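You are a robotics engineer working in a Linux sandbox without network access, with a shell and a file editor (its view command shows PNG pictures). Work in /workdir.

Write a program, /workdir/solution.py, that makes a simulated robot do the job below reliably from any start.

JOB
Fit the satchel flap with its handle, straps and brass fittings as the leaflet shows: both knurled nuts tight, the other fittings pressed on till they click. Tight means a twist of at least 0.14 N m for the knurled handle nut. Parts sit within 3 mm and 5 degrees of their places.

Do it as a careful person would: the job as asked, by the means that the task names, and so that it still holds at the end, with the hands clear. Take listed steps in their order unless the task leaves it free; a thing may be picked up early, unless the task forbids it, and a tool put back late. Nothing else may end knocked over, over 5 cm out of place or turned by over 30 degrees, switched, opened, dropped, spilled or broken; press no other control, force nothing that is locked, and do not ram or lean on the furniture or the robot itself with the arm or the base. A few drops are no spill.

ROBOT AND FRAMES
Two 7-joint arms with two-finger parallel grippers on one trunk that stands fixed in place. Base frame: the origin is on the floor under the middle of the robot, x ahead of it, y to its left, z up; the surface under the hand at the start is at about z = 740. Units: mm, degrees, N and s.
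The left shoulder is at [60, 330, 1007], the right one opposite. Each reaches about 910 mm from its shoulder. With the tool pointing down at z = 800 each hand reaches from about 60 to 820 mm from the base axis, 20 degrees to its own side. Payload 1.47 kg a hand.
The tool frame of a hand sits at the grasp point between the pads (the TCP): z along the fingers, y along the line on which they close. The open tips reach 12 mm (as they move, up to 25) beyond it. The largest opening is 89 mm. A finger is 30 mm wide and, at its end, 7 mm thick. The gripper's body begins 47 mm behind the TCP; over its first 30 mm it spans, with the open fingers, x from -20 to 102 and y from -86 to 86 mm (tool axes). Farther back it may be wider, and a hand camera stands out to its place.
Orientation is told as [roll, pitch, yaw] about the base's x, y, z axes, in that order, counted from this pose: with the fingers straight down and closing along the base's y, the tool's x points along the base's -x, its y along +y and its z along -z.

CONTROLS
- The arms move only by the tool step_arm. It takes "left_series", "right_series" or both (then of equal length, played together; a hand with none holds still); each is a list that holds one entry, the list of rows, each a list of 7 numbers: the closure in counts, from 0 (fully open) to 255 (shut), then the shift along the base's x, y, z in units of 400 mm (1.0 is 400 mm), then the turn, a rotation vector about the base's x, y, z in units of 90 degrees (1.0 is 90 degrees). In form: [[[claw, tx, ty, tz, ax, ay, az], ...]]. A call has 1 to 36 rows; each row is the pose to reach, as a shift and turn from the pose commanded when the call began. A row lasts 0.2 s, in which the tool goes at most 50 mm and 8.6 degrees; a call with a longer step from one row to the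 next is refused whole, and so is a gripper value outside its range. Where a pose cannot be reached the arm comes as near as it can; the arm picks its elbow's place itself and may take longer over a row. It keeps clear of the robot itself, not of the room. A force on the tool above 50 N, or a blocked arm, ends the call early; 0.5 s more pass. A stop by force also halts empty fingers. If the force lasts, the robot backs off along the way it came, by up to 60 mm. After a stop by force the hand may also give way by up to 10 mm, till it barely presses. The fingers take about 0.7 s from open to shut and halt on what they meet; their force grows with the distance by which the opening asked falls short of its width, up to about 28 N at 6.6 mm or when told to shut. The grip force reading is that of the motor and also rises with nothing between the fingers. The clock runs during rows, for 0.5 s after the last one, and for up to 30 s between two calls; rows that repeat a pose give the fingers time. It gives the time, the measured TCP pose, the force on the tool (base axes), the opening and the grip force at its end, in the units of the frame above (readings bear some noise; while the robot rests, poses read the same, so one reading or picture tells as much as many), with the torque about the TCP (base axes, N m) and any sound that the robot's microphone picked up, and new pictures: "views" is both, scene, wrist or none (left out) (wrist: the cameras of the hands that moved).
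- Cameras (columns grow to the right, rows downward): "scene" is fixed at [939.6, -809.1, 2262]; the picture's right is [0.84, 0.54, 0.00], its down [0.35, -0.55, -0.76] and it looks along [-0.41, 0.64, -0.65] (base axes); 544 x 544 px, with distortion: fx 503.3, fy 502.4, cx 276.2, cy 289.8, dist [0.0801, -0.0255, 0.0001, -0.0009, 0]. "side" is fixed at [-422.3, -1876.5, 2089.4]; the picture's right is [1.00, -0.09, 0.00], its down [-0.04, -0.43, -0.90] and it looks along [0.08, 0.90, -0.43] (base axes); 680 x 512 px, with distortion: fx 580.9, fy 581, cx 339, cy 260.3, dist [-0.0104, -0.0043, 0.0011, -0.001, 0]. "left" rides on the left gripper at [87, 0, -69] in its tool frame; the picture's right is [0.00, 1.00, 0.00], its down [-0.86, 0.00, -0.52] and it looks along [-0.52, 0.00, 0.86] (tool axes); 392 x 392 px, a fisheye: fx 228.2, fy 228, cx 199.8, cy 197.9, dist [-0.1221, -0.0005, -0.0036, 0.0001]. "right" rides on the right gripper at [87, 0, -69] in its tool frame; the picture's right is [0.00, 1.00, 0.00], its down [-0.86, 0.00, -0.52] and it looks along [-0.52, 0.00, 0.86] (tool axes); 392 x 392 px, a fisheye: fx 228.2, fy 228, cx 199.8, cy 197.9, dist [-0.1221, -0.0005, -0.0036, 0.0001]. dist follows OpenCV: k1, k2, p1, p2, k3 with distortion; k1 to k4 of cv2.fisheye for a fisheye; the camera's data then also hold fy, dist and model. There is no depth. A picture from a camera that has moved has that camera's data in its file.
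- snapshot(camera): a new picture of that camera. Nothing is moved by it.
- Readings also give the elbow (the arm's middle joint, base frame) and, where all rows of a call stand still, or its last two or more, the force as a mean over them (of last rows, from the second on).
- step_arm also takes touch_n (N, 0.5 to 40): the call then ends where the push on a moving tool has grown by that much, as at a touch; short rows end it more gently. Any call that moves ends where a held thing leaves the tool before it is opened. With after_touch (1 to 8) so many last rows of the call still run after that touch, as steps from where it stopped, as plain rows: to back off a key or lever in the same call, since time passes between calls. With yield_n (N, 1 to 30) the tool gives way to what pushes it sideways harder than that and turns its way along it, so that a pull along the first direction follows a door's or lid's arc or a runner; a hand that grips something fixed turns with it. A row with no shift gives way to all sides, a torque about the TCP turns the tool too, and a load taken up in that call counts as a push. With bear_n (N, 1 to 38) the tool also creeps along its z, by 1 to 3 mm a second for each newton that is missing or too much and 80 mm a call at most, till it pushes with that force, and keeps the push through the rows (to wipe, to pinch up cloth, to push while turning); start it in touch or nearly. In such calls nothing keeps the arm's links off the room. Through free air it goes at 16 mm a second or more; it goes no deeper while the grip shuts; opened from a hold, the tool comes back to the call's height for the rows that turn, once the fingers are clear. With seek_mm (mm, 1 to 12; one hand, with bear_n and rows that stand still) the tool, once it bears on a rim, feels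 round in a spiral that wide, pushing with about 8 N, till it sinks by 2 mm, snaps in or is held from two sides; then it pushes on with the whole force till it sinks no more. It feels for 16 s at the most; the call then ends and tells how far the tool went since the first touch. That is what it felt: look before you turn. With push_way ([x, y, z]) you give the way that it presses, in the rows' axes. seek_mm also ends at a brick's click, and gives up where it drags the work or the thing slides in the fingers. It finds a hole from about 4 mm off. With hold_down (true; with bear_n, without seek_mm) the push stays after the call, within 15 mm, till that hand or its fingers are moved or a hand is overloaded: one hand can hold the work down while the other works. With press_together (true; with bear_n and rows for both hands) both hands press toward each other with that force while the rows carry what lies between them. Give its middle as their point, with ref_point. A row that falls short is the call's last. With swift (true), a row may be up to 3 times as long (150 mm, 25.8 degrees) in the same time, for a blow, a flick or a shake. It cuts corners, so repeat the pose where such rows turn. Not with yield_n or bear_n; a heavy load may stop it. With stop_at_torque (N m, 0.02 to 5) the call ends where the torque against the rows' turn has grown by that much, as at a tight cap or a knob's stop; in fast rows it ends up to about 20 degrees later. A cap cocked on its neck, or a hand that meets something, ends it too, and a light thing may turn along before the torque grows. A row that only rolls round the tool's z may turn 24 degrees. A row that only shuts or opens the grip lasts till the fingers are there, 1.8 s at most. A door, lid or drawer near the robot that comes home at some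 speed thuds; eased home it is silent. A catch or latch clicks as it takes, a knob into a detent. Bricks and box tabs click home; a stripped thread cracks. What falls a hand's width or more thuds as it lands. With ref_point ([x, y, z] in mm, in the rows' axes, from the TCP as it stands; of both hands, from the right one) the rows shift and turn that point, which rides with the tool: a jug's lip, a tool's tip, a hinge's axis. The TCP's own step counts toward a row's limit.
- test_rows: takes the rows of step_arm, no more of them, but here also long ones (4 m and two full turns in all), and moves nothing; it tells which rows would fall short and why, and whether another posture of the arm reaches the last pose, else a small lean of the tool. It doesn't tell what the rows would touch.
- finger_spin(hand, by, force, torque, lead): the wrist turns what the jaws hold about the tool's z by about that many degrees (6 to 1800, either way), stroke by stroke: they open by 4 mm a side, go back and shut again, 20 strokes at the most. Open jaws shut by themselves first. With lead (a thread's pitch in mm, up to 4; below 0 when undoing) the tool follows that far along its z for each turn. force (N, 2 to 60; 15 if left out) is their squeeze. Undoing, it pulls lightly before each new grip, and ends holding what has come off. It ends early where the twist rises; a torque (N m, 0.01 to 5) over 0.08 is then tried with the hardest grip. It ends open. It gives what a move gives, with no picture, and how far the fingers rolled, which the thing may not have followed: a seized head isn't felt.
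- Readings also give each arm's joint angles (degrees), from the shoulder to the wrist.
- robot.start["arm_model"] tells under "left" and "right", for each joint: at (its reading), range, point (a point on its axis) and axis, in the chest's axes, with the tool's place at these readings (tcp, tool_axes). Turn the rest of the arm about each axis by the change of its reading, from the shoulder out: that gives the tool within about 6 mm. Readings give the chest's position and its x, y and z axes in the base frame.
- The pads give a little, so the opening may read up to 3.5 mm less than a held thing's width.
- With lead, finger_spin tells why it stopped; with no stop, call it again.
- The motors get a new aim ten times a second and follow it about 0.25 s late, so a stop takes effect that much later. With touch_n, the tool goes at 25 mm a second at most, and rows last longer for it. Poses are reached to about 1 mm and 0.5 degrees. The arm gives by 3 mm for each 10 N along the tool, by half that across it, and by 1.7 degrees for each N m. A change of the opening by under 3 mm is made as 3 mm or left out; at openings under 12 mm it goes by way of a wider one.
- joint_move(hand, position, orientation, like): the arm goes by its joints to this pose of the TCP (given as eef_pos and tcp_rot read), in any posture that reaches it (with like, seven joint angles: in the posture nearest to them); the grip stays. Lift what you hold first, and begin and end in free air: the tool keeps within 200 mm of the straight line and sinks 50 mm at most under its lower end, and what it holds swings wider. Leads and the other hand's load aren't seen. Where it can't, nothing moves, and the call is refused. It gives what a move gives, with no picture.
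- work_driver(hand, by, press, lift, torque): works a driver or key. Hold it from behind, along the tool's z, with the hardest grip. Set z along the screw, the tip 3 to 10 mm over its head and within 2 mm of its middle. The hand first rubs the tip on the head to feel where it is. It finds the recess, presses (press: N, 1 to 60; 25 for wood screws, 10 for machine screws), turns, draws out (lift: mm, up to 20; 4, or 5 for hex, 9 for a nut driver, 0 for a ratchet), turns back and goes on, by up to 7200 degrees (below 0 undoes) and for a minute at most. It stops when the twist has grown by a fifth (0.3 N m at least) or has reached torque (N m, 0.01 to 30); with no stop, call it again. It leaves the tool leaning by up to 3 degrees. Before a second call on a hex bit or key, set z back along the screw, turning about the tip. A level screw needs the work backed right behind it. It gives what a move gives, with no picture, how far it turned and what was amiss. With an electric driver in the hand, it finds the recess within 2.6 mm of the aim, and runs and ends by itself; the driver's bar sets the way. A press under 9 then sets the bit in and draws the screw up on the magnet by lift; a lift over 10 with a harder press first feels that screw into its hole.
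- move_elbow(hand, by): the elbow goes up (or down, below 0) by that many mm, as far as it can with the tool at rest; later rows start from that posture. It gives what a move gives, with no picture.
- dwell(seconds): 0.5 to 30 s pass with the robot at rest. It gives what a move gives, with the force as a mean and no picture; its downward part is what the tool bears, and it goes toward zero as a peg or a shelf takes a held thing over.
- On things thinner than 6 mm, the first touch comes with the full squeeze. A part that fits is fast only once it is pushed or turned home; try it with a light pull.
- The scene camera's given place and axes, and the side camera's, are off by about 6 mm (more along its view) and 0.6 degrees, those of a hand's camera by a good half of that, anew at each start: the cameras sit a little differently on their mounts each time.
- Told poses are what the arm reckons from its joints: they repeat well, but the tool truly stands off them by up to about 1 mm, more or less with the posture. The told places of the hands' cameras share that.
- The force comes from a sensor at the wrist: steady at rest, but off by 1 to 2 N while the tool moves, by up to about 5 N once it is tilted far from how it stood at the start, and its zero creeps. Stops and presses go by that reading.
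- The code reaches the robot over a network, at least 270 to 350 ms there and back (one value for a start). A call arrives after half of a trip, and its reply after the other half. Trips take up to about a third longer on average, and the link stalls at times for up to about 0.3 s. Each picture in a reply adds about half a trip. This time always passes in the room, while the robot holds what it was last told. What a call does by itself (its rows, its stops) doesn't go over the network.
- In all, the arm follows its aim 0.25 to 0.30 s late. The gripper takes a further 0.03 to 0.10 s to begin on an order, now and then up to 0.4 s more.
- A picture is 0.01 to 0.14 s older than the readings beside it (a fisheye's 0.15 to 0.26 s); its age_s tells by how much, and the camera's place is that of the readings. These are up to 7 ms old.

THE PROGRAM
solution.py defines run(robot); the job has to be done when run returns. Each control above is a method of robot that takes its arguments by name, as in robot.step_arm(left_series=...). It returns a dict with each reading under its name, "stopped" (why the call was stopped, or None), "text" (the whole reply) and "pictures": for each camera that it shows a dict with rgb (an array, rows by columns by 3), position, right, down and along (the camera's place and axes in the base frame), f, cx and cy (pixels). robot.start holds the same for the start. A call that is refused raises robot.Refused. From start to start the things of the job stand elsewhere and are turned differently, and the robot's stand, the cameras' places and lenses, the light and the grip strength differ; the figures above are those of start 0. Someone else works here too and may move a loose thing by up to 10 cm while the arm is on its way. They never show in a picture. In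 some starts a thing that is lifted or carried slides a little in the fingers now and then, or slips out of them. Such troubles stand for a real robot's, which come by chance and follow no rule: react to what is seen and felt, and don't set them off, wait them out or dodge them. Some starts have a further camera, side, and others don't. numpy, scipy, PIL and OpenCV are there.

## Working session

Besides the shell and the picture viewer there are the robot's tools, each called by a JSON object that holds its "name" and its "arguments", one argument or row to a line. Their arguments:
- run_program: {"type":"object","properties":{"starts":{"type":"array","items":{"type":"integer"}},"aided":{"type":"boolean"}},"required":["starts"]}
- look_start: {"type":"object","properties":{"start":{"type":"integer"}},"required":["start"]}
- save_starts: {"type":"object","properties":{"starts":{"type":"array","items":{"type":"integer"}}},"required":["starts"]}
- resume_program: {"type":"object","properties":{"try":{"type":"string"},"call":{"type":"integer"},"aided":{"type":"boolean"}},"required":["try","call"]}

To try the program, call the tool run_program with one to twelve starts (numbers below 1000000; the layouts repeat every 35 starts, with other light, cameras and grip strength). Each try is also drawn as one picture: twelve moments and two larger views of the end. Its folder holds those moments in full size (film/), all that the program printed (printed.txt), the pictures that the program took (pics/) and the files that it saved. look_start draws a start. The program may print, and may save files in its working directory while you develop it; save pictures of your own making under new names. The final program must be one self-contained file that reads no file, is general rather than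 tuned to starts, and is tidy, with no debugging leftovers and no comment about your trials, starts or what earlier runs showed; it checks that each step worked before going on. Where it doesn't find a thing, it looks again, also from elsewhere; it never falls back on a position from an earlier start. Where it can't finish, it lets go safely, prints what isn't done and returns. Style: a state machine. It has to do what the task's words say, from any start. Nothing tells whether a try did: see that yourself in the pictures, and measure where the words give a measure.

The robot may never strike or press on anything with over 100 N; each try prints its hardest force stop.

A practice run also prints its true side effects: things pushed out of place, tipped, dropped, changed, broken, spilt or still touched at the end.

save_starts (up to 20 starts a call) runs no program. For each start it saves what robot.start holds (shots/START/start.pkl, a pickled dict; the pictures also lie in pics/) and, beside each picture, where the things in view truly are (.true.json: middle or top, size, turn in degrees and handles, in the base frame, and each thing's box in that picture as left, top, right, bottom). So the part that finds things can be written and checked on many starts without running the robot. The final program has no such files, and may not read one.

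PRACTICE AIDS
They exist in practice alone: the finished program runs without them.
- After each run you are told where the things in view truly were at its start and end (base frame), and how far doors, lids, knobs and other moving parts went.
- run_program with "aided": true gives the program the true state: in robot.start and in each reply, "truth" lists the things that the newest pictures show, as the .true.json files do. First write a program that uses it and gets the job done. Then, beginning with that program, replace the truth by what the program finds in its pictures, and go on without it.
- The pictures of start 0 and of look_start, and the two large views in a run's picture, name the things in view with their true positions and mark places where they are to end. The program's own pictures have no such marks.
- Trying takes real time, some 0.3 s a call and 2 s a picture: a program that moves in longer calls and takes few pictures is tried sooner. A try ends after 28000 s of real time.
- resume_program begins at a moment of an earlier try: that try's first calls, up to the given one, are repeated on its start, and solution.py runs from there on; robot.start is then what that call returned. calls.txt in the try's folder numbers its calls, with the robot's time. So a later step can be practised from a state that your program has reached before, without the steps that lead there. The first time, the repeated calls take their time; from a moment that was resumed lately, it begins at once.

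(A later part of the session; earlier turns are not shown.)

```bash
cd /workdir/dev; cat p6_bench.py p7_plan.py
```

```text
# ---------------------------------------------------------------- the bench

class Thing:
    """A loose part, with the pose in which it was last seen or left. A stray one may not lie flat."""

    def __init__(self, shape, pose, score=1.0):
        self.shape, self.pose, self.score, self.stray = shape, np.array(pose, float), score, False


@functools.cache
def tool_points(opening):
    """Points all over the hand, its camera and the wrist, in the tool's axes."""
    knuckles = 42 + opening / 2
    bulky = [((-20, 20), (-knuckles, knuckles), (-77, -47)), ((-30, 30), (-62, 62), (-150, -60)),
             ((30, 104), (-18, 18), (-90, -50)), ((-50, -30), (-25, 25), (-105, -62))]
    points = [box_points(box, 4 if box[2][0] > -20 else 9) for box in finger_boxes(opening)]
    points += [box_points(box, 14) for box in bulky] + [box_points(((-45, 45), (-45, 45), (-290, -150)), 30)]
    return np.vstack(points)


def underside(shape, margin=0.0):
    return box_points((*zip(shape.corners.min(0) - margin, shape.corners.max(0) + margin), (0, 0)), 4)


class Bench:
    """What stands on the bench, and where."""
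    CELL = 2.0
    CLUTTER = 45.0      # height allowed for what is seen but not known
    FLOOR = 20.0        # height that an empty hand allows everywhere for low things that may have been moved
    ON_FLAP = 7.0       # height at which parts that have strayed onto the flap are looked for

    def __init__(self, flap):
        self.flap, self.leaflets = flap, []
        self.loose, self.fitted, self.suspects, self.homes = [], [], [], []
        self.low, self.high = flap[:2] - (400, 720), flap[:2] + (420, 520)
        self.points = grid(self.low, self.high, self.CELL, TABLE)
        self.slopes = self.clutter = self.inside = np.zeros(self.points.shape[:2], np.float32)
        self.mat = np.zeros(self.points.shape[:2], bool)

    def at(self, chart, points):
        cells = np.rint((points[..., :2] - self.low) / self.CELL).astype(int)
        return chart[np.clip(cells[..., 0], 0, chart.shape[0] - 1), np.clip(cells[..., 1], 0, chart.shape[1] - 1)]

    @property
    def racks(self):
        """Shapes and poses of the racks, told from the strips that first lay on them."""
        loads = {shape: [home.pose for home in self.homes if home.shape in strips and home.pose[2] > TABLE + 10]
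                 for shape, strips in RACKS.items()}
        return [(shape, np.r_[np.mean(poses, 0)[:2], TABLE, poses[0][3]]) for shape, poses in loads.items() if poses]

    def pose_of(self, place):
        return compose(self.flap, np.array(place.pose, float))

    def standing(self, without=None):
        """Shapes and poses of all the known things but the leaflets."""
        return ([(FLAP, self.flap)] + self.racks + [(place.shape, self.pose_of(place)) for place in self.fitted]
                + [(thing.shape, thing.pose) for thing in self.loose if thing is not without])

    def heights(self, margin, without=None):
        """A chart of heights above the table, everything widened by margin."""
        chart = self.clutter * self.CLUTTER
        tops = [(pose[2] + high - TABLE, carry(pose, level(outline)))
                for shape, pose in self.standing(without) for outline, high in shape.bulk]
        for high, outline in sorted(tops, key=lambda top: top[0]):
            cells = np.rint((outline[:, 1::-1] - self.low[::-1]) / self.CELL * 8).astype(np.int32)
            cv2.fillPoly(chart, [cells], float(high), shift=3)
        return cv2.dilate(chart, disc(margin / self.CELL))

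    def headroom(self, chart, stances, in_tool):
        """For each stance, how far points that ride with the tool stay above a chart."""
        points = stances[:, None, :3] + in_tool @ np.swapaxes(tool_axes(stances), 1, 2)
        return (points[..., 2] - TABLE - self.at(chart, points)).min(1)

    def shade(self, view):
        """Leaves the leaflets, and what they hide, out of a picture."""
        across, up = np.linspace(-214, 214, 11), np.linspace(-2, LEAFLET_SIZE[1] + 4, 9)
        for leaflet in self.leaflets:
            face = carry(leaflet, on_leaflet(across[:, None], up))
            for i, j in np.ndindex(len(across) - 1, len(up) - 1):
                view.hide(face[i:i + 2, j:j + 2].reshape(-1, 3))
        return view

    def find_leaflets(self, views):
        poses = spot(views, LEAFLET, self.flap[:2] + (0, -1000), self.flap[:2] + (340, 250), TABLE, 4,
                     yaws=np.arange(-24, 25, 2.0))
        self.leaflets = [pose for pose in poses if colour_scores(views, LEAFLET, pose[None])[0] > 0.8]
        self.slopes = np.full(self.slopes.shape, -100.0, np.float32)
        for leaflet in self.leaflets:
            depth, across, _ = np.moveaxis(local(leaflet, self.points), -1, 0)
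            face = np.minimum((depth + 12) * np.tan(np.radians(LEAFLET_SLOPE)), LEAFLET.height + 10)
            self.slopes = np.maximum(self.slopes, np.where(LEAFLET.covers(leaflet, self.points, 12), face, -100))

    def find_top(self, views):
        """Charts the distance from the bench's front edge, and its bare mats; tells where other things show."""
        wood = top_view(views, 'wood', self.points)[..., 0] > 0.5
        grey, light = cv2.split(top_view(views, 'mat', self.points))
        front = median_filter(wood.argmax(0), 401, mode='reflect')
        self.inside = self.CELL * (np.arange(len(wood))[:, None] - front)
        self.mat = (grey > 0.5) & (self.inside > 0)
        self.mat &= np.abs(light - np.median(light[self.mat])) < 0.4
        return ~self.mat & ~wood & (self.inside > 8) & np.any([view.sees(self.points) for view in views], 0)

    def unfitted(self, view, colour):
        """A picture without the fitted parts of a colour, which could be taken for loose ones."""
        view = copy.copy(view)
        view.clear = view.clear.copy()
        for place in self.fitted:
            for outline, high in place.shape.bulk if place.shape.colour == colour else ():
                wider = level(outline + 2.5 * unit(outline - outline.mean(0)))
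                view.hide(carry(self.pose_of(place), np.vstack([wider, wider + high * UP])))
        return view

    def may_lie(self, shape, points):
        """Whether a part may lie at these points of the table's, the flap's or the racks' height."""
        rise = points[..., 2] - TABLE
        racked = not self.homes or np.any([rack.covers(pose, points, 12) for rack, pose in self.racks], 0)
        borne = np.where(rise == self.ON_FLAP, FLAP.covers(self.flap, points, 5),
                         ~FLAP.covers(self.flap, points, -5) & ((rise == 0) | (rise == RACK_HEIGHT) & racked))
        return borne & (self.at(self.inside, points) > 0.25 * shape.radius - 9)

    def search(self, views, shape, low, high, most):
        """Matches for this shape within a patch of the bench, doubtful ones too."""
        views = [self.unfitted(view, shape.colour) for view in views]
        patches = [(low, high, TABLE + rise) for rise in (0, RACK_HEIGHT)[:1 + (shape in RACKED)]]
        patches.append((np.maximum(low[:2], self.flap[:2] - 180), np.minimum(high[:2], self.flap[:2] + 180),
                        TABLE + self.ON_FLAP))
        found = [judge(views, shape, pose) for patch in patches if (patch[1] - patch[0])[:2].min() > 20
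                 for pose in spot(views, shape, *patch, most, functools.partial(self.may_lie, shape))]
        return [Thing(shape, pose, score) for score, pose in found if score > 0.7 * shape.sure]

    def credit(self, views, match):
        """How far a match is to be believed."""
        shape, pose = match.shape, match.pose
        seen = np.any([view.sees(carry(pose, shape.probes[:, 0])) for view in views], 0).mean()
        racked = pose[2] > TABLE + 10 and (not self.homes or any(rack.covers(at, pose) for rack, at in self.racks))
        return match.score * seen + 0.08 * racked - 0.2 * any(apart(pose, suspect) < 25 for suspect in self.suspects)

    def clashes(self, match, without=None):
        """Whether a match lies within another part. A clear one may have fallen onto the frame or the lock."""
        bearers = (FRAME, LOCK) if match.score > match.shape.sure + 0.06 else ()
        return any(thing.shape.covers(thing.pose, match.pose, 3)
                   for thing in self.loose if thing is not without and thing.shape not in bearers)

    def candidates(self, views, shape, low, high, most):
        """Matches in all the postures that need a model of their own; a tipped brass part passes for an upright one."""
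        return [match for posture in postures(shape)[:1 if shape.lumps else None]
                for match in self.search(views, posture, low, high, most)]

    def recognise(self, view, thing):
        """Takes a part's pose from a picture, where it was or within a hand's breadth; tells whether it showed."""
        before, shape = thing.pose, thing.shape.upright if thing.shape.lumps else thing.shape
        score, pose = judge([self.unfitted(view, shape.colour)], shape, before)
        found = [Thing(shape, pose, score)] if self.may_lie(shape, before[:3]) or not thing.stray else []
        if score < shape.sure + 0.2 or thing.stray:
            found += self.candidates([view], shape, before - 140, before + 140, 10)
        found = [match for match in found if match.score > shape.sure and not self.clashes(match, thing)]
        note('  seen', [(match.shape.tip, match.pose.round().tolist(), round(match.score, 2)) for match in found[:5]] if len(found) > 1 else '')
        if found:
            match = max(found, key=functools.partial(self.credit, [view]))
            thing.shape, thing.pose, period = match.shape, match.pose, match.shape.period
            thing.pose[3] = before[3] + (wrap(match.pose[3] - before[3], period) if period else 0)
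            thing.stray |= thing.pose[2] == TABLE + self.ON_FLAP
        return bool(found)

    def find_parts(self, views, places):
        """Lists the parts for these places afresh, and charts what else lies about."""
        strange, self.loose = self.find_top(views), []
        for shape in LARGEST_FIRST:
            wanted = sum(place.shape is shape for place in places)
            found = self.candidates(views, shape, self.low + 60, self.high - 60, 3 + 5 * wanted) if wanted else []
            for match in sorted(found, key=functools.partial(self.credit, views), reverse=True):
                if wanted and not self.clashes(match):
                    match.stray = min((apart(match.pose, home.pose) for home in self.homes), default=0) > 8
                    self.loose.append(match)
                    wanted -= 1
        self.homes = self.homes or [Thing(thing.shape, thing.pose) for thing in self.loose]
        self.clutter = np.zeros_like(self.clutter)
        self.mat |= (self.heights(12) > 0) & (self.inside > 10)
        strange &= (self.heights(16) == 0) & (self.slopes < 0)
        self.clutter = np.float32(cv2.morphologyEx(np.uint8(strange), cv2.MORPH_OPEN, disc(3)))


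# ---------------------------------------------------------------- planning

# How the fingers take a part: side is the tool's facing less the part's yaw, shift how far off its grip,
# and wider by how much it is wider between them than at its grip.
Grasp = namedtuple('Grasp', 'side pitch shift roll wider', defaults=(0.0,) * 5)
# What an arm does with a part: it brings it to the pose goal. That is its place, or else a spot on a bare mat,
# and then ferry is the grasp in which the part is left there.
Move = namedtuple('Move', 'cost arm grasp goal ferry')
TIPS_APART = 6      # the opening at which both fingertips rest on a strip


def holding(shape, poses, grasp):
    """The stances in which the fingers hold a part; pitched fingers hold it near their lower corner."""
    poses = np.asarray(poses, float)
    facing, way = poses[..., 3] + shape.grip[3] + grasp.side, 1 if grasp.pitch >= 0 else -1
    behind = way * np.interp(abs(grasp.pitch), (0, 10, 20, 45, 55), (15, 7, 3.5, 0, -1)) - grasp.shift
    pivot = 7.0 if grasp.roll else 0.0
    corner = carry(poses, shape.grip[:3] + pivot * UP) - behind * heading(facing)
    in_tool = (-15 * way, 0, tip_reach(shape.width + grasp.wider) - pivot)
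    return stance_for(corner, in_tool, facing, grasp.pitch, grasp.roll)


def tumbles(shape):
    """Pairs of grasps, for taking a tipped part and for leaving it, that turn it by a quarter toward upright."""
    if shape.upright is HANDLE:
        return [(Grasp(side, roll=-12 * way), Grasp(side, roll=70 * way)) for side, way in ((0, 1), (180, -1))]
    if shape.tip == 180:
        return [(Grasp(side, 58), Grasp(side, -32)) for side in shape.sides]
    return [(Grasp(side, 0, 8), Grasp(side, 60)) for side in range(0, 360, shape.period)]


def open_for(shape, grasp=Grasp()):
    return round(shape.width + grasp.wider + (24 if shape.upright is HANDLE else 12))


def on_table(pose):
    return np.r_[pose[:2], TABLE, pose[3]]


def turned(pose, angles):
    return pose + np.outer(angles, (0, 0, 0, 1))


class Planner:
    """Finds grasps and ways for one part, among the things now on the bench. After setbacks it varies its choice."""
    EASY = 30.0     # cost of a stance that is still comfortable
    DETOURS = [np.zeros(6)] + [np.r_[length * heading(way), 0, 0, 0]
                               for length in (45, 100, 170, 250) for way in range(0, 360, 45)]

    def __init__(self, bench, thing=None, setbacks=0):
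        self.bench, self.thing, self.setbacks = bench, thing, setbacks
        self.bare, self.tight, self.wide = (bench.heights(margin, thing) for margin in (0, 2, 8))
        self.taken = cv2.dilate(np.uint8(~bench.mat | (self.wide > 0)), disc(2))

    @property
    def perched(self):
        """Whether the part has strayed onto something or against it, and so may lie aslant."""
        thing = self.thing
        return thing.stray and self.bench.at(self.taken, carry(thing.pose, underside(thing.shape, 4))).any()

    def portraits(self, arm):
        """Stances for looking closely at a stray brass part from three sides; None if that is not to be done."""
        thing, swings = self.thing, np.array([-110, 0, 110])
        stances = stance_for(np.r_[thing.pose[:2], TABLE + 46], (0, 0, 0), arm.outward(thing.pose) + swings, 0, 0)
        fit = thing.stray and thing.shape.lumps and not self.perched and arm.strain(stances).max() < NEVER
        return stances if fit else None

    def propped_side(self, stance):
        """On which side of the fingers the highest thing by a stray strip stands: 1 for right, -1 for left."""
        points = carry(self.thing.pose, underside(self.thing.shape, 8))
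        weights = self.bench.at(self.bare, points) ** 4
        return -1 if weights @ local(stance[:4], points)[:, 1] > 0 else 1

    def cost(self, arm, stances, opening):
        """How awkward the stances are; NEVER for those that the arm cannot take."""
        costs = arm.strain(stances)
        able = costs < NEVER
        tight, wide, leaflets = (self.bench.headroom(chart, stances[able], tool_points(opening))
                                 for chart in (self.tight, self.wide, self.bench.slopes))
        costs[able] += (NEVER * (leaflets < 0) + 15 * np.clip(-tight, 0, 20) + np.clip(-wide, 0, 15)
                        + np.clip(25 - leaflets, 0, None))
        return costs

    def taking(self, grasp):
        """The stances for taking the part where it lies. Around a stray one the fingers go as deep as they can."""
        shape, pose = self.thing.shape, self.thing.pose
        if not self.thing.stray:
            return holding(shape, pose, grasp)
        stances = np.atleast_2d(holding(shape, on_table(pose), grasp))
        room = np.min([self.bench.headroom(self.bare, stances, tool_points(opening))
                       for opening in (round(shape.width + grasp.wider) + 3, open_for(shape, grasp))], 0)
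        return raised(stances, np.clip(0.5 - room, 0, None)).reshape(np.shape(grasp.side) + (6,))

    def room_between(self, stances, width):
        """How far the space between the fingertips stays above other things."""
        gap = box_points(((-15, 15), (-width / 2, width / 2), (tip_reach(width),) * 2), 2)
        return self.bench.headroom(self.tight, stances, gap)

    def shortfall(self, grasp, stances):
        """By how much other things keep the fingertips above a stray part's underside."""
        shape, pose = self.thing.shape, self.thing.pose
        under = carry(pose, shape.grip[:3]) + grasp.shift * (shape in LEATHER) * heading(stances[..., 3])
        lowest = holding(shape, on_table(pose), grasp)[..., 2] + self.bench.at(self.bare, under)
        return np.clip(stances[..., 2] - lowest, 0, None)

    def takings(self, arm, grasp):
        """The grasp from each of its sides, with its cost. A stray part is best taken where nothing else
        stands high under the fingers or between them."""
        shape, grasp = self.thing.shape, grasp._replace(side=np.atleast_1d(grasp.side))
        stances = self.taking(grasp)
        costs = self.cost(arm, stances, open_for(shape, grasp)) + 5 * abs(grasp.shift) / shape.span
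        costs += 8 * self.setbacks * np.random.default_rng(self.setbacks + round(abs(grasp.shift))).random(len(costs))
        if self.thing.stray:
            costs += 3 * np.clip(-self.room_between(stances, shape.width + grasp.wider), 0, None)
            costs += 10 * self.shortfall(grasp, stances)
        return [(cost, grasp._replace(side=side)) for cost, side in zip(costs, grasp.side)]

    def supposing(self, pose, stray):
        """A planner for the part as it would be at another pose."""
        later = copy.copy(self)
        later.thing = Thing(self.thing.shape, pose)
        later.thing.stray = stray
        return later

    def way_out(self, arm, grasp):
        """For a strip that lies too close to something for a finger to get beside it: the stances between which
        fingertips on its middle drag it clear. Otherwise None."""
        bench, shape, pose = self.bench, self.thing.shape, self.thing.pose
        if shape not in RACKED or not self.thing.stray or self.shortfall(grasp, self.taking(grasp)) < 3:
            return None
        floor = bench.at(self.bare, carry(pose, underside(shape))).min()
        start = raised(holding(shape, on_table(pose), grasp._replace(shift=0)), floor + 3.5)
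        for length, way in itertools.product((18, 30, 50, 75), range(0, 360, 45)):
            shifts = np.outer(np.linspace(0, length, 7), np.r_[heading(pose[3] + way), 0, 0, 0])
            overlaps = np.clip(bench.at(self.tight, carry(pose + shifts[:, :4], underside(shape))) - floor, 0, None).sum(1)
            later = self.supposing(pose + (1 - 5 / length) * shifts[-1, :4], True)
            if (np.diff(overlaps).max() <= 0 and later.shortfall(grasp, later.taking(grasp)) < 1
                    and self.cost(arm, start + shifts, TIPS_APART).max() < 2 * self.EASY):
                return start + shifts
        return None

    def move(self, arms, target):
        """What is best done next with the part, or None."""
        if self.thing.shape.tip:
            return self.tumble(arms, target) or self.ferry(arms, target)
        direct, doubtful = self.direct(arms[0], target), self.perched or self.thing.stray and self.thing.shape.lumps
        return direct if direct and not doubtful else self.ferry(arms, target) or direct

    def direct(self, arm, target):
        """The best way to take the part straight to its place, or None."""
        shape, moves = self.thing.shape, []
        goals = turned(target, np.arange(0, 360, shape.period or 15))
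        for pitch in (0, 5, 10) if shape in LEATHER else (0, 15, 20) if shape is CAP else (0,):
            for taking, grasp in sorted(self.takings(arm, Grasp(shape.sides, pitch)))[:2]:
                costs = self.cost(arm, holding(shape, goals, grasp), open_for(shape) - 4)
                moves.append(Move(taking + costs.min() + pitch, arm, grasp, goals[costs.argmin()], None))
        best = min(moves, key=lambda move: move.cost)
        return best if best.cost < NEVER else None

    def ferry(self, arms, target):
        """The best way to bring the part to a bare spot within the first arm's reach, or None."""
        shape = self.thing.shape
        grasps = [Grasp(shape.sides, pitch) for pitch in (0, 10, 20, 28, 35, 42, 49, 55)]
        if shape in (KEEPER, FRAME, LOCK):
            wider = np.ptp(shape.corners[:, 0]) - shape.width
            grasps += [grasp._replace(side=shape.sides + 90, wider=wider) for grasp in grasps]
        if shape is HANDLE:
            grasps += [Grasp(shape.sides, roll=roll) for roll in (-28, -18, 18, 28)]
        if self.thing.stray:
            grasps += [Grasp(shape.sides, 0, share * shape.span) for share in np.linspace(-1, 1, 8)]
        return self.first_possible(arms, target, NEVER, [
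            (cost + 1.5 * grasp.pitch + 0.5 * abs(grasp.roll) + 25 * bool(grasp.wider) + 12 * rank, rank, grasp, grasp)
            for rank, arm in enumerate(arms) for sides in grasps for cost, grasp in self.takings(arm, sides)])

    def tumble(self, arms, target):
        """The best way to turn a tipped part toward upright and leave it on a bare spot, or None."""
        return self.first_possible(arms, target, 2 * self.EASY + 8 * self.setbacks, [
            (self.takings(arms[0], grasp)[0][0], 0, grasp, leaving) for grasp, leaving in tumbles(self.thing.shape)])

    def first_possible(self, arms, target, limit, options):
        for cost, rank, grasp, leaving in sorted(options)[:8]:
            goal = self.free_spot(arms[rank], grasp, leaving, arms[0], target) if cost < limit else None
            if goal is not None:
                return Move(cost, arms[rank], grasp, goal, leaving)
        return None

    def free_spot(self, arm, grasp, leaving, fitter, target):
        """A pose in which arm can leave the part, for fitter to go on with it; or None. It is on a bare mat,
        or else where such a part lay on its rack."""
        bench, shape = self.bench, self.thing.shape
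        spots = bench.points[::7, ::7][self.taken[::7, ::7] == 0]
        length, breadth = 18 if leaving == grasp else 30, shape.width / 2 + 16
        fingers = carry(shape.grip, box_points(((-length, length), (-breadth, breadth), (0, 0)), 6))
        footprint, options = np.vstack([underside(shape), fingers]), []
        for yaw in np.arange(0, 360, 20.0):
            poses = np.column_stack([spots, np.full(len(spots), yaw)])
            stances, next_stances = holding(shape, poses, leaving), holding(shape, poses, Grasp(0))
            costs = (apart(poses, self.thing.pose) + 0.3 * arm.winding(stances) + 10 * arm.strain(stances)
                     + 10 * fitter.cramp(raised(next_stances, 60)))
            able = (costs < NEVER) & (arm.slack(stances) > 15) & (fitter.slack(next_stances) > 25)
            able[able] = bench.at(self.taken, carry(poses[able], footprint)).max(1) == 0
            options += [(costs[k], poses[k]) for k in np.flatnonzero(able)]
        poses = [pose for _, pose in sorted(options, key=lambda option: option[0])][8 * self.setbacks:][:1200:4]
        poses += [pose for home in bench.homes if home.shape is shape in RACKED and not bench.clashes(home, self.thing)
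                  for pose in turned(home.pose, (0, 180))]
        opening = open_for(shape, grasp)
        for pose in poses:
            stance = holding(shape, pose, leaving)
            if leaving != grasp:
                stance[2] = pose[2] + 10 - (tool_points(opening) @ tool_axes(stance)[2]).min()
            if self.cost(arm, stance[None], opening)[0] < self.EASY and (
                    leaving != grasp or self.supposing(pose, bool(shape.tip)).can_go_on(fitter, target)):
                return pose
        return None

    def can_go_on(self, arm, target):
        if self.thing.shape.tip:
            return any(self.cost(arm, self.taking(grasp)[None], open_for(self.thing.shape))[0] < self.EASY
                       for grasp, _ in tumbles(self.thing.shape))
        return self.direct(arm, target) is not None

    def room_under(self, arm, load):
        """How far the hand should sink for its fingers to touch, or a load that lay flat.
        Rolled fingers are left room to open."""
        rolled = abs(arm.stance[5]) > 5
        points = tool_points(open_for(self.thing.shape) if rolled else int(np.ceil(arm.opening)))
        points = points if self.thing.stray else np.vstack([points, load])
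        return self.bench.headroom(self.bare, arm.stance[None], points)[0] + (0 if rolled else 4)

    def stroke(self, arm, target):
        """The widest run of facings, from high to low, through which the fingers can turn a nut."""
        facings = arm.outward(target) + np.arange(150, -151, -5.0)
        stances = holding(NUT, target, Grasp(facings - target[3]))
        free = self.bench.headroom(self.bench.slopes, stances, tool_points(open_for(NUT))) > 4
        runs = np.split(np.arange(len(free)), np.flatnonzero(np.diff(free)) + 1)
        run = max((run for run in runs if free[run[0]]), key=len, default=[0])
        run = run[max(0, len(run) // 2 - 17):][:35]
        return facings[run[0]], facings[run[-1]]

    def route(self, arm, goal, load=None):
        """A way to the goal, or to a stance above it, on which hand and load clear everything. A load, given by
        its points in the tool's axes, goes slowly, low and round things, so that it would not fall far."""
        bench, start, body = self.bench, arm.stance, tool_points(int(np.ceil(arm.opening)))
        if load is None:
            chart, clearance, pace = np.maximum(bench.heights(5), bench.FLOOR), 15, 3
        else:
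            chart, shape, body = bench.heights(8, self.thing), self.thing.shape, np.vstack([body, load])
            clearance, pace = max(4 + shape.radius / 50, 0.65 * (shape.height - shape.grip[2])), 2
        chart = np.maximum(chart, bench.slopes)

        def lifted(way, points):
            return way[:, 2] + np.clip(clearance - bench.headroom(chart, way, points), 0, None)

        def laid_out(detours, points):
            way = np.vstack([start, arm.spread([start, start + detours[0], goal + detours[1], goal], 10, 2.6)])
            way = arm.within_reach(way, **limits)
            for _ in range(2):
                way[:, 2] = maximum_filter1d(lifted(way, points), 7)
                way = arm.within_reach(way, **limits)
            return way

        def effort(detours):
            way = laid_out(detours, body[::5])
            total = len(way) + np.abs(np.diff(np.r_[start[2], way[:, 2], goal[2]])).sum() / 5
            if load is not None:
                middles = way[:, :3] + tool_axes(way) @ load.mean(0)
                total += (((middles[:, 2] - TABLE - self.thing.shape.height / 2) / 10) ** 2).sum()
                total += np.clip(20 + self.thing.shape.radius / 3 - bench.at(bench.inside, middles), 0, None).sum()
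            return total

        end = arm.within_reach(np.r_[goal[:2], lifted(goal[None], body), goal[3:]])
        limits = {'cramp': max(arm.cramp(start), arm.cramp(end)), 'bend': min(arm.bend(start), arm.bend(end), 25) - 5}
        detours = (self.DETOURS[0],) * 2
        if load is not None or laid_out(detours, body)[:, 2].max() > max(start[2], end[2]) + 40:
            detours = min(zip(self.DETOURS, self.DETOURS), key=effort)
            detours = min(itertools.product(detours[:1], self.DETOURS), key=effort)
            detours = min(itertools.product(self.DETOURS, detours[1:]), key=effort)
        way = laid_out(detours, body)
        return np.vstack([way[:1], way[:1], way[pace::pace], way[-1:], end])
```

```bash
cd /workdir/dev; cat p8_job.py
```

```text
# ---------------------------------------------------------------- the job

class State(enum.Enum):
    PREPARE = enum.auto()
    SURVEY = enum.auto()
    CALIBRATE = enum.auto()
    LIST_PARTS = enum.auto()
    DRAW_FLAP = enum.auto()
    CHOOSE = enum.auto()
    SEARCH = enum.auto()
    INSPECT = enum.auto()
    APPROACH = enum.auto()
    DRAG = enum.auto()
    PICK = enum.auto()
    SET_DOWN = enum.auto()
    ALIGN = enum.auto()
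    SEAT = enum.auto()
    SCREW = enum.auto()
    SNAP = enum.auto()
    VERIFY = enum.auto()
    RECOVER = enum.auto()
    FINISH = enum.auto()
    END = enum.auto()


class Job:
    """The state machine: each state is a method that returns the next state."""
    PATIENCE = 11       # setbacks allowed for one step
    NUT_REACH = 704.0   # greatest distance from the shoulder at which a nut can be turned
    NUT_TORQUE = 0.2    # N m; well above the 0.14 that is asked

    def __init__(self, robot):
        self.robot = robot
        self.left, self.right = Arm(robot, 'left'), Arm(robot, 'right')
        self.arm, self.bench, self.views = self.left, None, []
        self.todo, self.setbacks, self.ferries = list(PLACES), 0, 0
        self.thing, self.move, self.stroke = None, None, None
        self.hold = None        # the held part's pose, counted from the tool
        self.load = None        # points of the held part, in the tool's axes
        self.propped = 1        # on which side of the fingers it leant on something, if so
        self.seated = False     # whether the part has gone onto its posts
        self.fast = False       # whether it has clicked or got tight
        self.flap_moved = False

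    def run(self):
        state = State.PREPARE
        while state is not State.END:
            try:
                state = getattr(self, state.name.lower())()
            except (Trouble, self.robot.Refused) as trouble:
                print(f'{state.name.lower()}: {trouble}')
                self.setbacks += 1
                state = State.END if state is State.FINISH else State.RECOVER
        for place in self.todo:
            print(f'not done: {place.shape.name}')

    # ---- steps that several states share

    @property
    def place(self):
        return self.todo[0]

    @property
    def target(self):
        return self.bench.pose_of(self.place)

    def planner(self):
        return Planner(self.bench, self.thing, self.setbacks)

    def travel(self, goal, **options):
        way = self.planner().route(self.arm, goal, self.load)
        if not self.arm.can_follow(way):
            self.arm.stuck = True
            raise Trouble(f'the {self.arm.hand} arm cannot get there from its posture')
        self.arm.go(way, **options)

    def look(self, stance):
        self.travel(stance, rest=2, views='wrist')
        return self.bench.shade(self.arm.view())

    def look_down(self, point):
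        """A picture from high above a point, or from as near to there as the arm comes."""
        if self.arm.follow(self.overhead(point), rest=2, views='wrist'):
            raise Trouble(self.arm.reply['stopped'])
        return self.arm.view()

    def overhead(self, point, z=1040.0):
        """A stance from which the camera looks down on a point. It keeps the wrist well ahead of the shoulder,
        the more so at the robot's flank, so that the elbow stays tucked in."""
        arm, point = self.arm, np.r_[point[:2], TABLE]
        way, distance = arm.outward(point), apart(point, arm.shoulder)
        wrist = max(np.interp(-arm.side * way, (-30, 0, 20), (430, 510, 550)), distance - 157)
        pitch = np.interp(distance - wrist, (-138, 157), (0, 30))
        radius = wrist + 247 * np.sin(np.radians(pitch))
        return arm.within_reach(np.r_[(arm.shoulder + radius * heading(way))[:2], z, way, pitch, 0], 5)

    def use(self, arm):
        """Puts the other arm out of the way, and mends the posture of this one."""
        if arm is not self.arm:
            self.retire(self.arm.parking)
            self.arm = arm
            arm.straighten(arm.hub)
        elif arm.leaning or arm.stuck:
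            self.retire(arm.hub)

    def retire(self, stance):
        """Brings the hand up into free air, and from there to a stance in a good posture."""
        self.arm.follow(self.planner().route(self.arm, self.arm.hub) if self.bench else self.arm.hub)
        self.arm.straighten(stance)

    def find_flap(self):
        """The flap's rough pose, from pictures taken with an empty hand, clear of the tallest things."""
        self.use(self.left)
        self.left.ask_opening(89)
        points, found = [(560, 270), (680, 300), (480, 100), (640, 500)], []
        if self.bench:
            points.insert(0, self.bench.flap)
            self.travel(self.overhead(self.bench.flap))
        for point in points:
            views = [self.look_down(point)]
            found += [judge(views, FLAP, pose) for pose in spot(views, FLAP, (200, -200), (1000, 700), TABLE, 3)]
            score, flap = max(found, key=lambda match: match[0], default=(0, None))
            if score > FLAP.sure + 0.1:
                break
        if score < FLAP.sure:
            raise Trouble('the flap is not to be seen')
        self.flap_moved = False
        return flap

    def watch_flap(self, stance):
        """Takes the flap's exact pose from a close picture, and returns the picture."""
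        view = self.look(stance)
        flap, _, agreeing = fit_stitches([view], self.bench.flap, (2, 2, 0.5))
        note('  flap', flap.round(1), agreeing)
        self.flap_moved = agreeing < 18
        if self.flap_moved:
            raise Trouble('the flap is not where it was')
        self.bench.flap = flap
        return view

    def close_on(self, shape, stance, leeway=2.5, wider=0.0):
        """Feels down to a stance and shuts the fingers on a part."""
        arm, width = self.arm, shape.width + wider
        if arm.follow([raised(stance, 24), stance], step=5, touch_n=4):
            if arm.stance[2] > stance[2] + leeway:
                raise Trouble(f'the fingers met something above the {shape.name}')
            arm.go(raised(arm.stance, 1.2))
        arm.grip(0)
        note('  grip', arm.opening, (arm.stance - arm.unwound(stance)).round(1))
        if not max(width - leeway, 2.5) < arm.opening < width + min(leeway, 10):
            raise Trouble(f'the fingers did not close on the {shape.name}')

    def stance_holding(self, pose):
        """The stance that brings the held part to a pose."""
        facing = pose[3] - self.hold[3]
        return np.r_[pose[:3] - carry((0, 0, 0, facing), self.hold[:3]), facing, self.move.grasp.pitch, 0]

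    def held_pose(self):
        return compose(self.arm.stance[:4], self.hold)

    def release(self, gap=8):
        self.thing.pose, self.hold, self.load = self.held_pose(), None, None
        self.arm.grip(max(self.thing.shape.width, self.arm.opening) + gap)

    # ---- getting to know the bench

    def prepare(self):
        self.right.straighten(self.right.parking)
        self.left.straighten(self.left.hub)
        return State.SURVEY

    def survey(self):
        self.thing = None
        flap = self.find_flap()
        self.bench = self.bench or Bench(flap)
        self.bench.flap, self.views = flap, [self.left.view()]
        elsewhere = 45 * heading(130 * self.setbacks)[:2] * (self.setbacks > 0)
        for offset in ((30, 300), (-130, 170), (50, 30), (50, -230), (50, -460), (-170, -460), (-170, -220)):
            self.views.append(self.look_down(flap[:2] + offset + elsewhere))
        self.bench.find_leaflets(self.views)
        if not self.bench.leaflets:
            raise Trouble('the leaflet is not to be seen')
        near = np.r_[flap[:2] - (150, 40) + elsewhere, 940, self.left.outward(flap) - 110, 0, 0]
        self.views.append(self.look(self.left.within_reach(near, 5, 0)))
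        return State.CALIBRATE

    def calibrate(self):
        """Finds how the camera sits on its mount, from the flap's stitches. The left one sees them from
        four sides and so gives the flap's pose too; the right one goes by that pose."""
        arm, flap = self.arm, self.bench.flap
        way = arm.outward(flap)
        if arm is self.left:
            stances = [np.r_[flap[:2] - 25 * heading(way)[:2], z, way + swing, pitch, 0]
                       for swing, z, pitch in ((0, 900, 25), (-110, 835, 0), (0, 835, 0), (110, 835, 0))]
        else:
            pitch = np.interp(apart(flap, arm.shoulder), (600, 850), (15, 45))
            stances = [np.r_[flap[:2] - 25 * heading(way)[:2], 880, way, pitch, 0]]
        views = [self.look(arm.within_reach(stance, 5, 0)) for stance in stances]
        doubt = (8, 8, 2) if arm is self.left else (0.3, 0.3, 0.1)
        flap, mount, agreeing = fit_stitches(views, flap, doubt, arm.mount, (10, 6, 3, 2))
        note('  mount', mount.round(2), flap.round(1), agreeing)
        if agreeing < 50 * len(views) - 25:
            raise Trouble("the flap's stitches do not show")
        self.bench.flap, arm.mount = flap, mount
        return State.LIST_PARTS if arm is self.left else State.APPROACH

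    def list_parts(self):
        for view in self.views:
            view.remount(self.left.mount)
        self.bench.find_leaflets(self.views)
        self.bench.find_parts([self.bench.shade(view) for view in self.views], self.todo)
        return State.CHOOSE

    def beyond_reach(self):
        """By how much the flap lies too far off for the nuts that are still to be turned."""
        return max([apart(self.bench.pose_of(place), self.left.shoulder) - self.NUT_REACH
                    for place in self.todo if place.shape is NUT], default=0)

    def draw_flap(self):
        """Draws the flap nearer by the two pins in its middle."""
        arm, bench = self.left, self.bench
        self.use(arm)
        grasp = min(map(Grasp, FLAP.sides), key=lambda grasp: arm.winding(holding(FLAP, bench.flap, grasp)))
        arm.ask_opening(open_for(FLAP))
        self.watch_flap(drawn_back(holding(FLAP, bench.flap, grasp), 60))
        self.close_on(FLAP, holding(FLAP, bench.flap, grasp))
        bench.flap = bench.flap - (1.1 * self.beyond_reach() + 4, 0, 0, 0)
        arm.go(np.r_[holding(FLAP, bench.flap, grasp)[:2], arm.stance[2:]], step=5)
        arm.grip(open_for(FLAP))
        self.watch_flap(drawn_back(arm.stance, 60))
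        return State.CHOOSE

    # ---- fetching a part

    def choose(self):
        self.thing, self.seated, self.fast = None, False, False
        if not self.todo:
            return State.FINISH
        if self.beyond_reach() > 2:
            return State.DRAW_FLAP
        things = [thing for thing in self.bench.loose if thing.shape.upright is self.place.shape]
        if not things:
            raise Trouble(f'no {self.place.shape.name} is to be seen')
        self.thing = min(things, key=lambda thing: (not thing.stray, apart(thing.pose, self.left.shoulder)))
        return State.APPROACH

    def search(self):
        """Looks from higher up, and from either side, for a part that is not where it was."""
        self.use(self.left)
        self.left.ask_opening(89)
        for offset in ((0, 0), (-40, -110), (40, 110)):
            if self.bench.recognise(self.look(self.overhead(self.thing.pose[:2] + offset, 930)), self.thing):
                return State.APPROACH
        return State.SURVEY

    def inspect(self):
        """Tells from three sides how a stray brass part lies."""
        thing = self.thing
        self.use(self.left)
        self.left.ask_opening(89)
        views = [self.look(stance) for stance in self.planner().portraits(self.left)]
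        (thing.shape, thing.pose), thing.stray = fit_posture(views, thing.shape, thing.pose), False
        note('  posture', thing.shape.tip, thing.pose.round(1))
        return State.APPROACH

    def approach(self):
        """Plans how to take the part, and looks at it from just above that grasp."""
        thing, arms = self.thing, (self.left, self.right)
        for _ in range(4):
            planner, before = self.planner(), copy.copy(thing)
            if planner.portraits(self.left) is not None:
                return State.INSPECT
            self.move = planner.move(arms, self.target)
            if not self.move:
                raise Trouble(f'the {thing.shape.name} is out of reach')
            self.use(self.move.arm)
            if not self.arm.mount.any():
                return State.CALIBRATE
            self.arm.ask_opening(open_for(thing.shape, self.move.grasp))
            view = self.look(drawn_back(planner.taking(self.move.grasp), 60))
            if not (thing.shape.tip and thing.shape.lumps or self.bench.recognise(view, thing)):
                raise Trouble(f'the {thing.shape.name} is not where it was')
            if thing.shape is before.shape and np.abs(thing.pose - before.pose).max() < (4 if planner.perched else 9):
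                return State.PICK if planner.way_out(self.arm, self.move.grasp) is None else State.DRAG
        raise Trouble(f'the {thing.shape.name} does not stay where it is seen')

    def drag(self):
        """Drags a strip clear of what hems it in, with the fingertips on it."""
        arm, way = self.arm, self.planner().way_out(self.arm, self.move.grasp)
        arm.grip(TIPS_APART)
        self.travel(raised(way[0], 15))
        arm.follow(raised(way[0], -3), step=3, touch_n=3)
        arm.send(np.linspace(0, way[-1] - way[0], 16)[1:], bear_n=4, push_way=[0, 0, -1])
        arm.go(raised(arm.stance, 20), step=8)
        self.thing.pose[:2] += (way[-1] - way[0])[:2]
        self.count_ferry()
        return State.SEARCH

    def count_ferry(self):
        self.ferries += 1
        if self.ferries > self.PATIENCE:
            raise Trouble(f'the {self.thing.shape.name} does not come to lie well')

    def pick(self):
        arm, thing, grasp, planner = self.arm, self.thing, self.move.grasp, self.planner()
        self.close_on(thing.shape, planner.taking(grasp), 25 if thing.stray and self.move.ferry else 2.5, grasp.wider)
        if arm.opening < thing.shape.width - 2.5 and planner.room_between(arm.stance[None], arm.opening)[0] < -3:
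            raise Trouble('the fingers may have closed on a post or a rail')
        pose = on_table(thing.pose) if thing.stray else thing.pose
        self.hold = np.r_[relative(arm.stance, pose)[:3] * (1, bool(grasp.roll), 1), -grasp.side - thing.shape.grip[3]]
        self.load = (carry(self.held_pose(), underside(thing.shape)) - arm.stance[:3]) @ arm.axes
        if thing.shape.tip:
            self.load = np.vstack([self.load, self.load + thing.shape.height * UP @ arm.axes])
        self.propped = planner.propped_side(arm.stance)
        return State.SET_DOWN if self.move.ferry else State.ALIGN

    def set_down(self):
        """Leaves the part on a bare spot. A tipped one is turned on the way, and topples the rest by itself;
        so does a strip that leant on something and has come to stand on its edge between the fingers."""
        arm, thing, move, shape = self.arm, self.thing, self.move, self.thing.shape
        self.travel(holding(shape, move.goal, move.ferry))
        if shape in RACKED and arm.opening < 10 and not move.ferry.roll:
            self.plan_set_down(move.grasp._replace(roll=50 * self.propped))
            return State.SET_DOWN
        arm.follow(raised(arm.stance, -self.planner().room_under(arm, self.load)), step=3, touch_n=3.5)
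        note('  down', arm.stance.round(1), arm.read('ft_force'), arm.opening)
        self.release(open_for(shape) - shape.width)
        arm.go(arm.within_reach(drawn_back(raised(arm.stance, 0 if move.ferry.roll else 10), 36)), step=10)
        thing.pose = move.goal.copy()
        thing.stray = bool(move.ferry != move.grasp or shape.tip or thing.stray and shape.lumps)
        self.count_ferry()
        return State.SURVEY if self.flap_moved else State.SEARCH if thing.stray else State.APPROACH

    def plan_set_down(self, leaving):
        goal = self.planner().free_spot(self.arm, self.move.grasp, leaving, self.left, self.target)
        self.move = self.move._replace(goal=self.thing.pose if goal is None else goal, ferry=leaving)

    # ---- fitting a part

    def goal(self):
        """The part's place, turned as the plan has it."""
        target, period = self.target, self.thing.shape.period
        return np.r_[target[:3], target[3] + np.round((self.move.goal[3] - target[3]) / period) * period
                     if period else self.move.goal[3]]

    def gap(self):
        """How far the held part is above its place."""
        return self.held_pose()[2] - self.target[2]

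    def align(self):
        """Carries the part over its place, and sees where the flap is and how the part sits in the fingers."""
        arm, shape = self.arm, self.thing.shape
        if shape is NUT:
            self.stroke = self.planner().stroke(arm, self.target)
            self.move.goal[3] = self.stroke[0] + self.hold[3]
        view = self.watch_flap(self.stance_holding(self.goal()))
        seen, score = fit_edges([view], shape, self.held_pose(), (5, 1, 0, 1))
        slide = relative(arm.stance, seen) - self.hold
        note('held', shape.name, np.r_[slide[:3], wrap(slide[3])].round(2), round(score, 2))
        if abs(slide[0]) > (4.5 if shape in RACKED else 2.8) or score < shape.sure:
            raise Trouble(f'the {shape.name} has slid in the fingers')
        self.hold = self.hold + np.r_[slide[:3], wrap(slide[3])]
        return State.SEAT

    def seat(self):
        """Lowers the part onto its posts; where it perches on their tips, feels for them."""
        arm, shape, stance = self.arm, self.thing.shape, self.stance_holding(self.goal())
        entry, clicks = self.place.entry, arm.clicks
        arm.go(np.r_[stance[:2], arm.stance[2], stance[3:]])
        arm.follow([raised(stance, entry + 8), raised(stance, -1.5)], step=2.5, touch_n=5 if shape in LEATHER else 3)
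        note('lower', (arm.stance - arm.unwound(stance)).round(1), arm.read('ft_force'))
        if self.gap() >= entry:
            arm.feel_for_hole()
            note('seek', (arm.stance - arm.unwound(stance)).round(1), arm.read('ft_force'))
        self.fast = arm.clicks > clicks
        self.seated = self.fast or self.gap() < entry
        if not self.seated:
            raise Trouble(f'the {shape.name} does not go on its posts')
        if shape in LEATHER:
            self.release()
        return State.VERIFY if shape in LEATHER else State.SCREW if shape is NUT else State.SNAP

    def screw(self):
        """Runs the nut down, stroke by stroke, and tightens it slowly once it binds."""
        arm, (high, low), pose = self.arm, self.stroke, self.held_pose()
        arm.follow(list(map(self.stance_holding, turned(pose, np.linspace(0, low - high, 24)))), stop_at_torque=0.14)
        lowest = np.r_[pose[:2], holding(NUT, self.target, Grasp(0))[2], high, 0, 0]
        turns, binds, self.hold = 0.0, False, np.r_[0, 0, self.hold[2:]]
        while not self.fast:
            turns += max(high - arm.stance[3], 30) / 360
            note('stroke', round(turns, 2), arm.read('ft_force'), arm.read('wrist_torque'), arm.stance.round(1), bool(binds))
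            if turns > 11:
                raise Trouble('the nut does not get tight')
            arm.grip(NUT.width + 8)
            arm.spin(high - arm.stance[3], 23)
            arm.go(raised(lowest, max(7 - 1.1 * turns, 0)))
            arm.grip(0)
            if abs(arm.opening - NUT.width) > 2.5:
                raise Trouble('the nut has come off its post')
            if binds:
                self.fast = 'torque' in (arm.spin(max(low - high, -105), 3, stop_at_torque=self.NUT_TORQUE) or '')
                note('tight', self.fast, arm.read('wrist_torque'), round(high - arm.stance[3]))
            binds = not binds and arm.spin(low - high, 20, stop_at_torque=0.08)
        self.release()
        return State.VERIFY

    def snap(self):
        """Presses with rising force till the part clicks, and eases off before letting go."""
        arm, load, clicks = self.arm, 0, self.arm.clicks
        for force in (7, 14, 21, 28):
            if not self.fast:
                arm.bear(force, load)
                load, self.fast = force, arm.clicks > clicks
        arm.bear(1, load)
        note('press', self.fast, round(self.gap(), 1))
        self.release()
        self.fast |= arm.clicks > clicks
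        if not self.fast:
            raise Trouble(f'the {self.thing.shape.name} did not click')
        return State.VERIFY

    def verify(self):
        """Looks whether the part sits at its place. One that does but is not yet fast is taken hold of again."""
        arm, thing, shape = self.arm, self.thing, self.thing.shape
        arm.go(raised(arm.stance, 25), step=8)
        arm.ask_opening(open_for(shape) + 10)
        view = self.watch_flap(drawn_back(holding(shape, self.goal(), self.move.grasp), 60))
        seen, score = fit_edges([view], shape, self.goal(), (5, 5, 0, 5))
        note('verify', shape.name, relative(self.goal(), seen).round(1), round(score, 2))
        shows = score > 0.3 and coverage(view, shape, seen) > (0.85 if shape is HANDLE else 0.4)
        if not self.fast and not (shows and np.abs(relative(self.goal(), seen)).max() < 2.8):
            self.seated = False
            raise Trouble(f'the {shape.name} does not sit at its place')
        if not self.fast and shape not in LEATHER:
            arm.ask_opening(shape.width + 8)
            self.close_on(shape, raised(holding(shape, self.goal(), self.move.grasp), 1.5), 4)
            self.hold = relative(arm.stance, self.goal()) * (1, 0, 1, 0) - (0, 0, 0, self.move.grasp.side)
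            return State.SCREW if shape is NUT else State.SNAP
        self.bench.loose.remove(thing)
        self.bench.fitted.append(self.todo.pop(0))
        self.setbacks = self.ferries = 0
        return State.CHOOSE

    # ---- setbacks, and the end

    def recover(self):
        """Gets the hand clear, and decides how to go on."""
        arm, thing = self.arm, self.thing
        if self.setbacks > self.PATIENCE + 2 * (self.hold is not None):
            return State.FINISH
        if self.hold is None:
            arm.grip(min(arm.opening + 8, 89))
        elif self.seated:
            self.release()
        else:
            arm.grip(0)
            if arm.opening < 2.5:
                self.release()
                self.seated = not self.move.ferry and apart(thing.pose, self.target) < 5
        arm.follow(arm.within_reach(raised(arm.stance, 25)), step=8)
        if thing is None:
            return State.SURVEY
        if self.seated:
            if self.flap_moved:
                self.bench.flap = self.find_flap()
            return State.VERIFY
        thing.stray = True
        if self.hold is not None:
            self.load = np.vstack([self.load, self.load - 6 * UP @ arm.axes])
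            self.plan_set_down(self.move.ferry or self.move.grasp)
            return State.SET_DOWN
        if self.setbacks % 4 and not self.flap_moved:
            return State.SEARCH
        self.bench.suspects.append(thing.pose)
        return State.SURVEY

    def finish(self):
        """Lets go of what is still held, low over what lies under it, and takes the hand away."""
        if self.hold is not None:
            self.arm.follow(raised(self.arm.stance, TABLE - self.held_pose()[2]), step=4, touch_n=3.5)
            self.release()
        if self.arm.opening < 60:
            self.arm.grip(self.arm.opening + 8)
        self.retire(self.arm.parking)
        return State.END


def run(robot):
    Job(robot).run()
```

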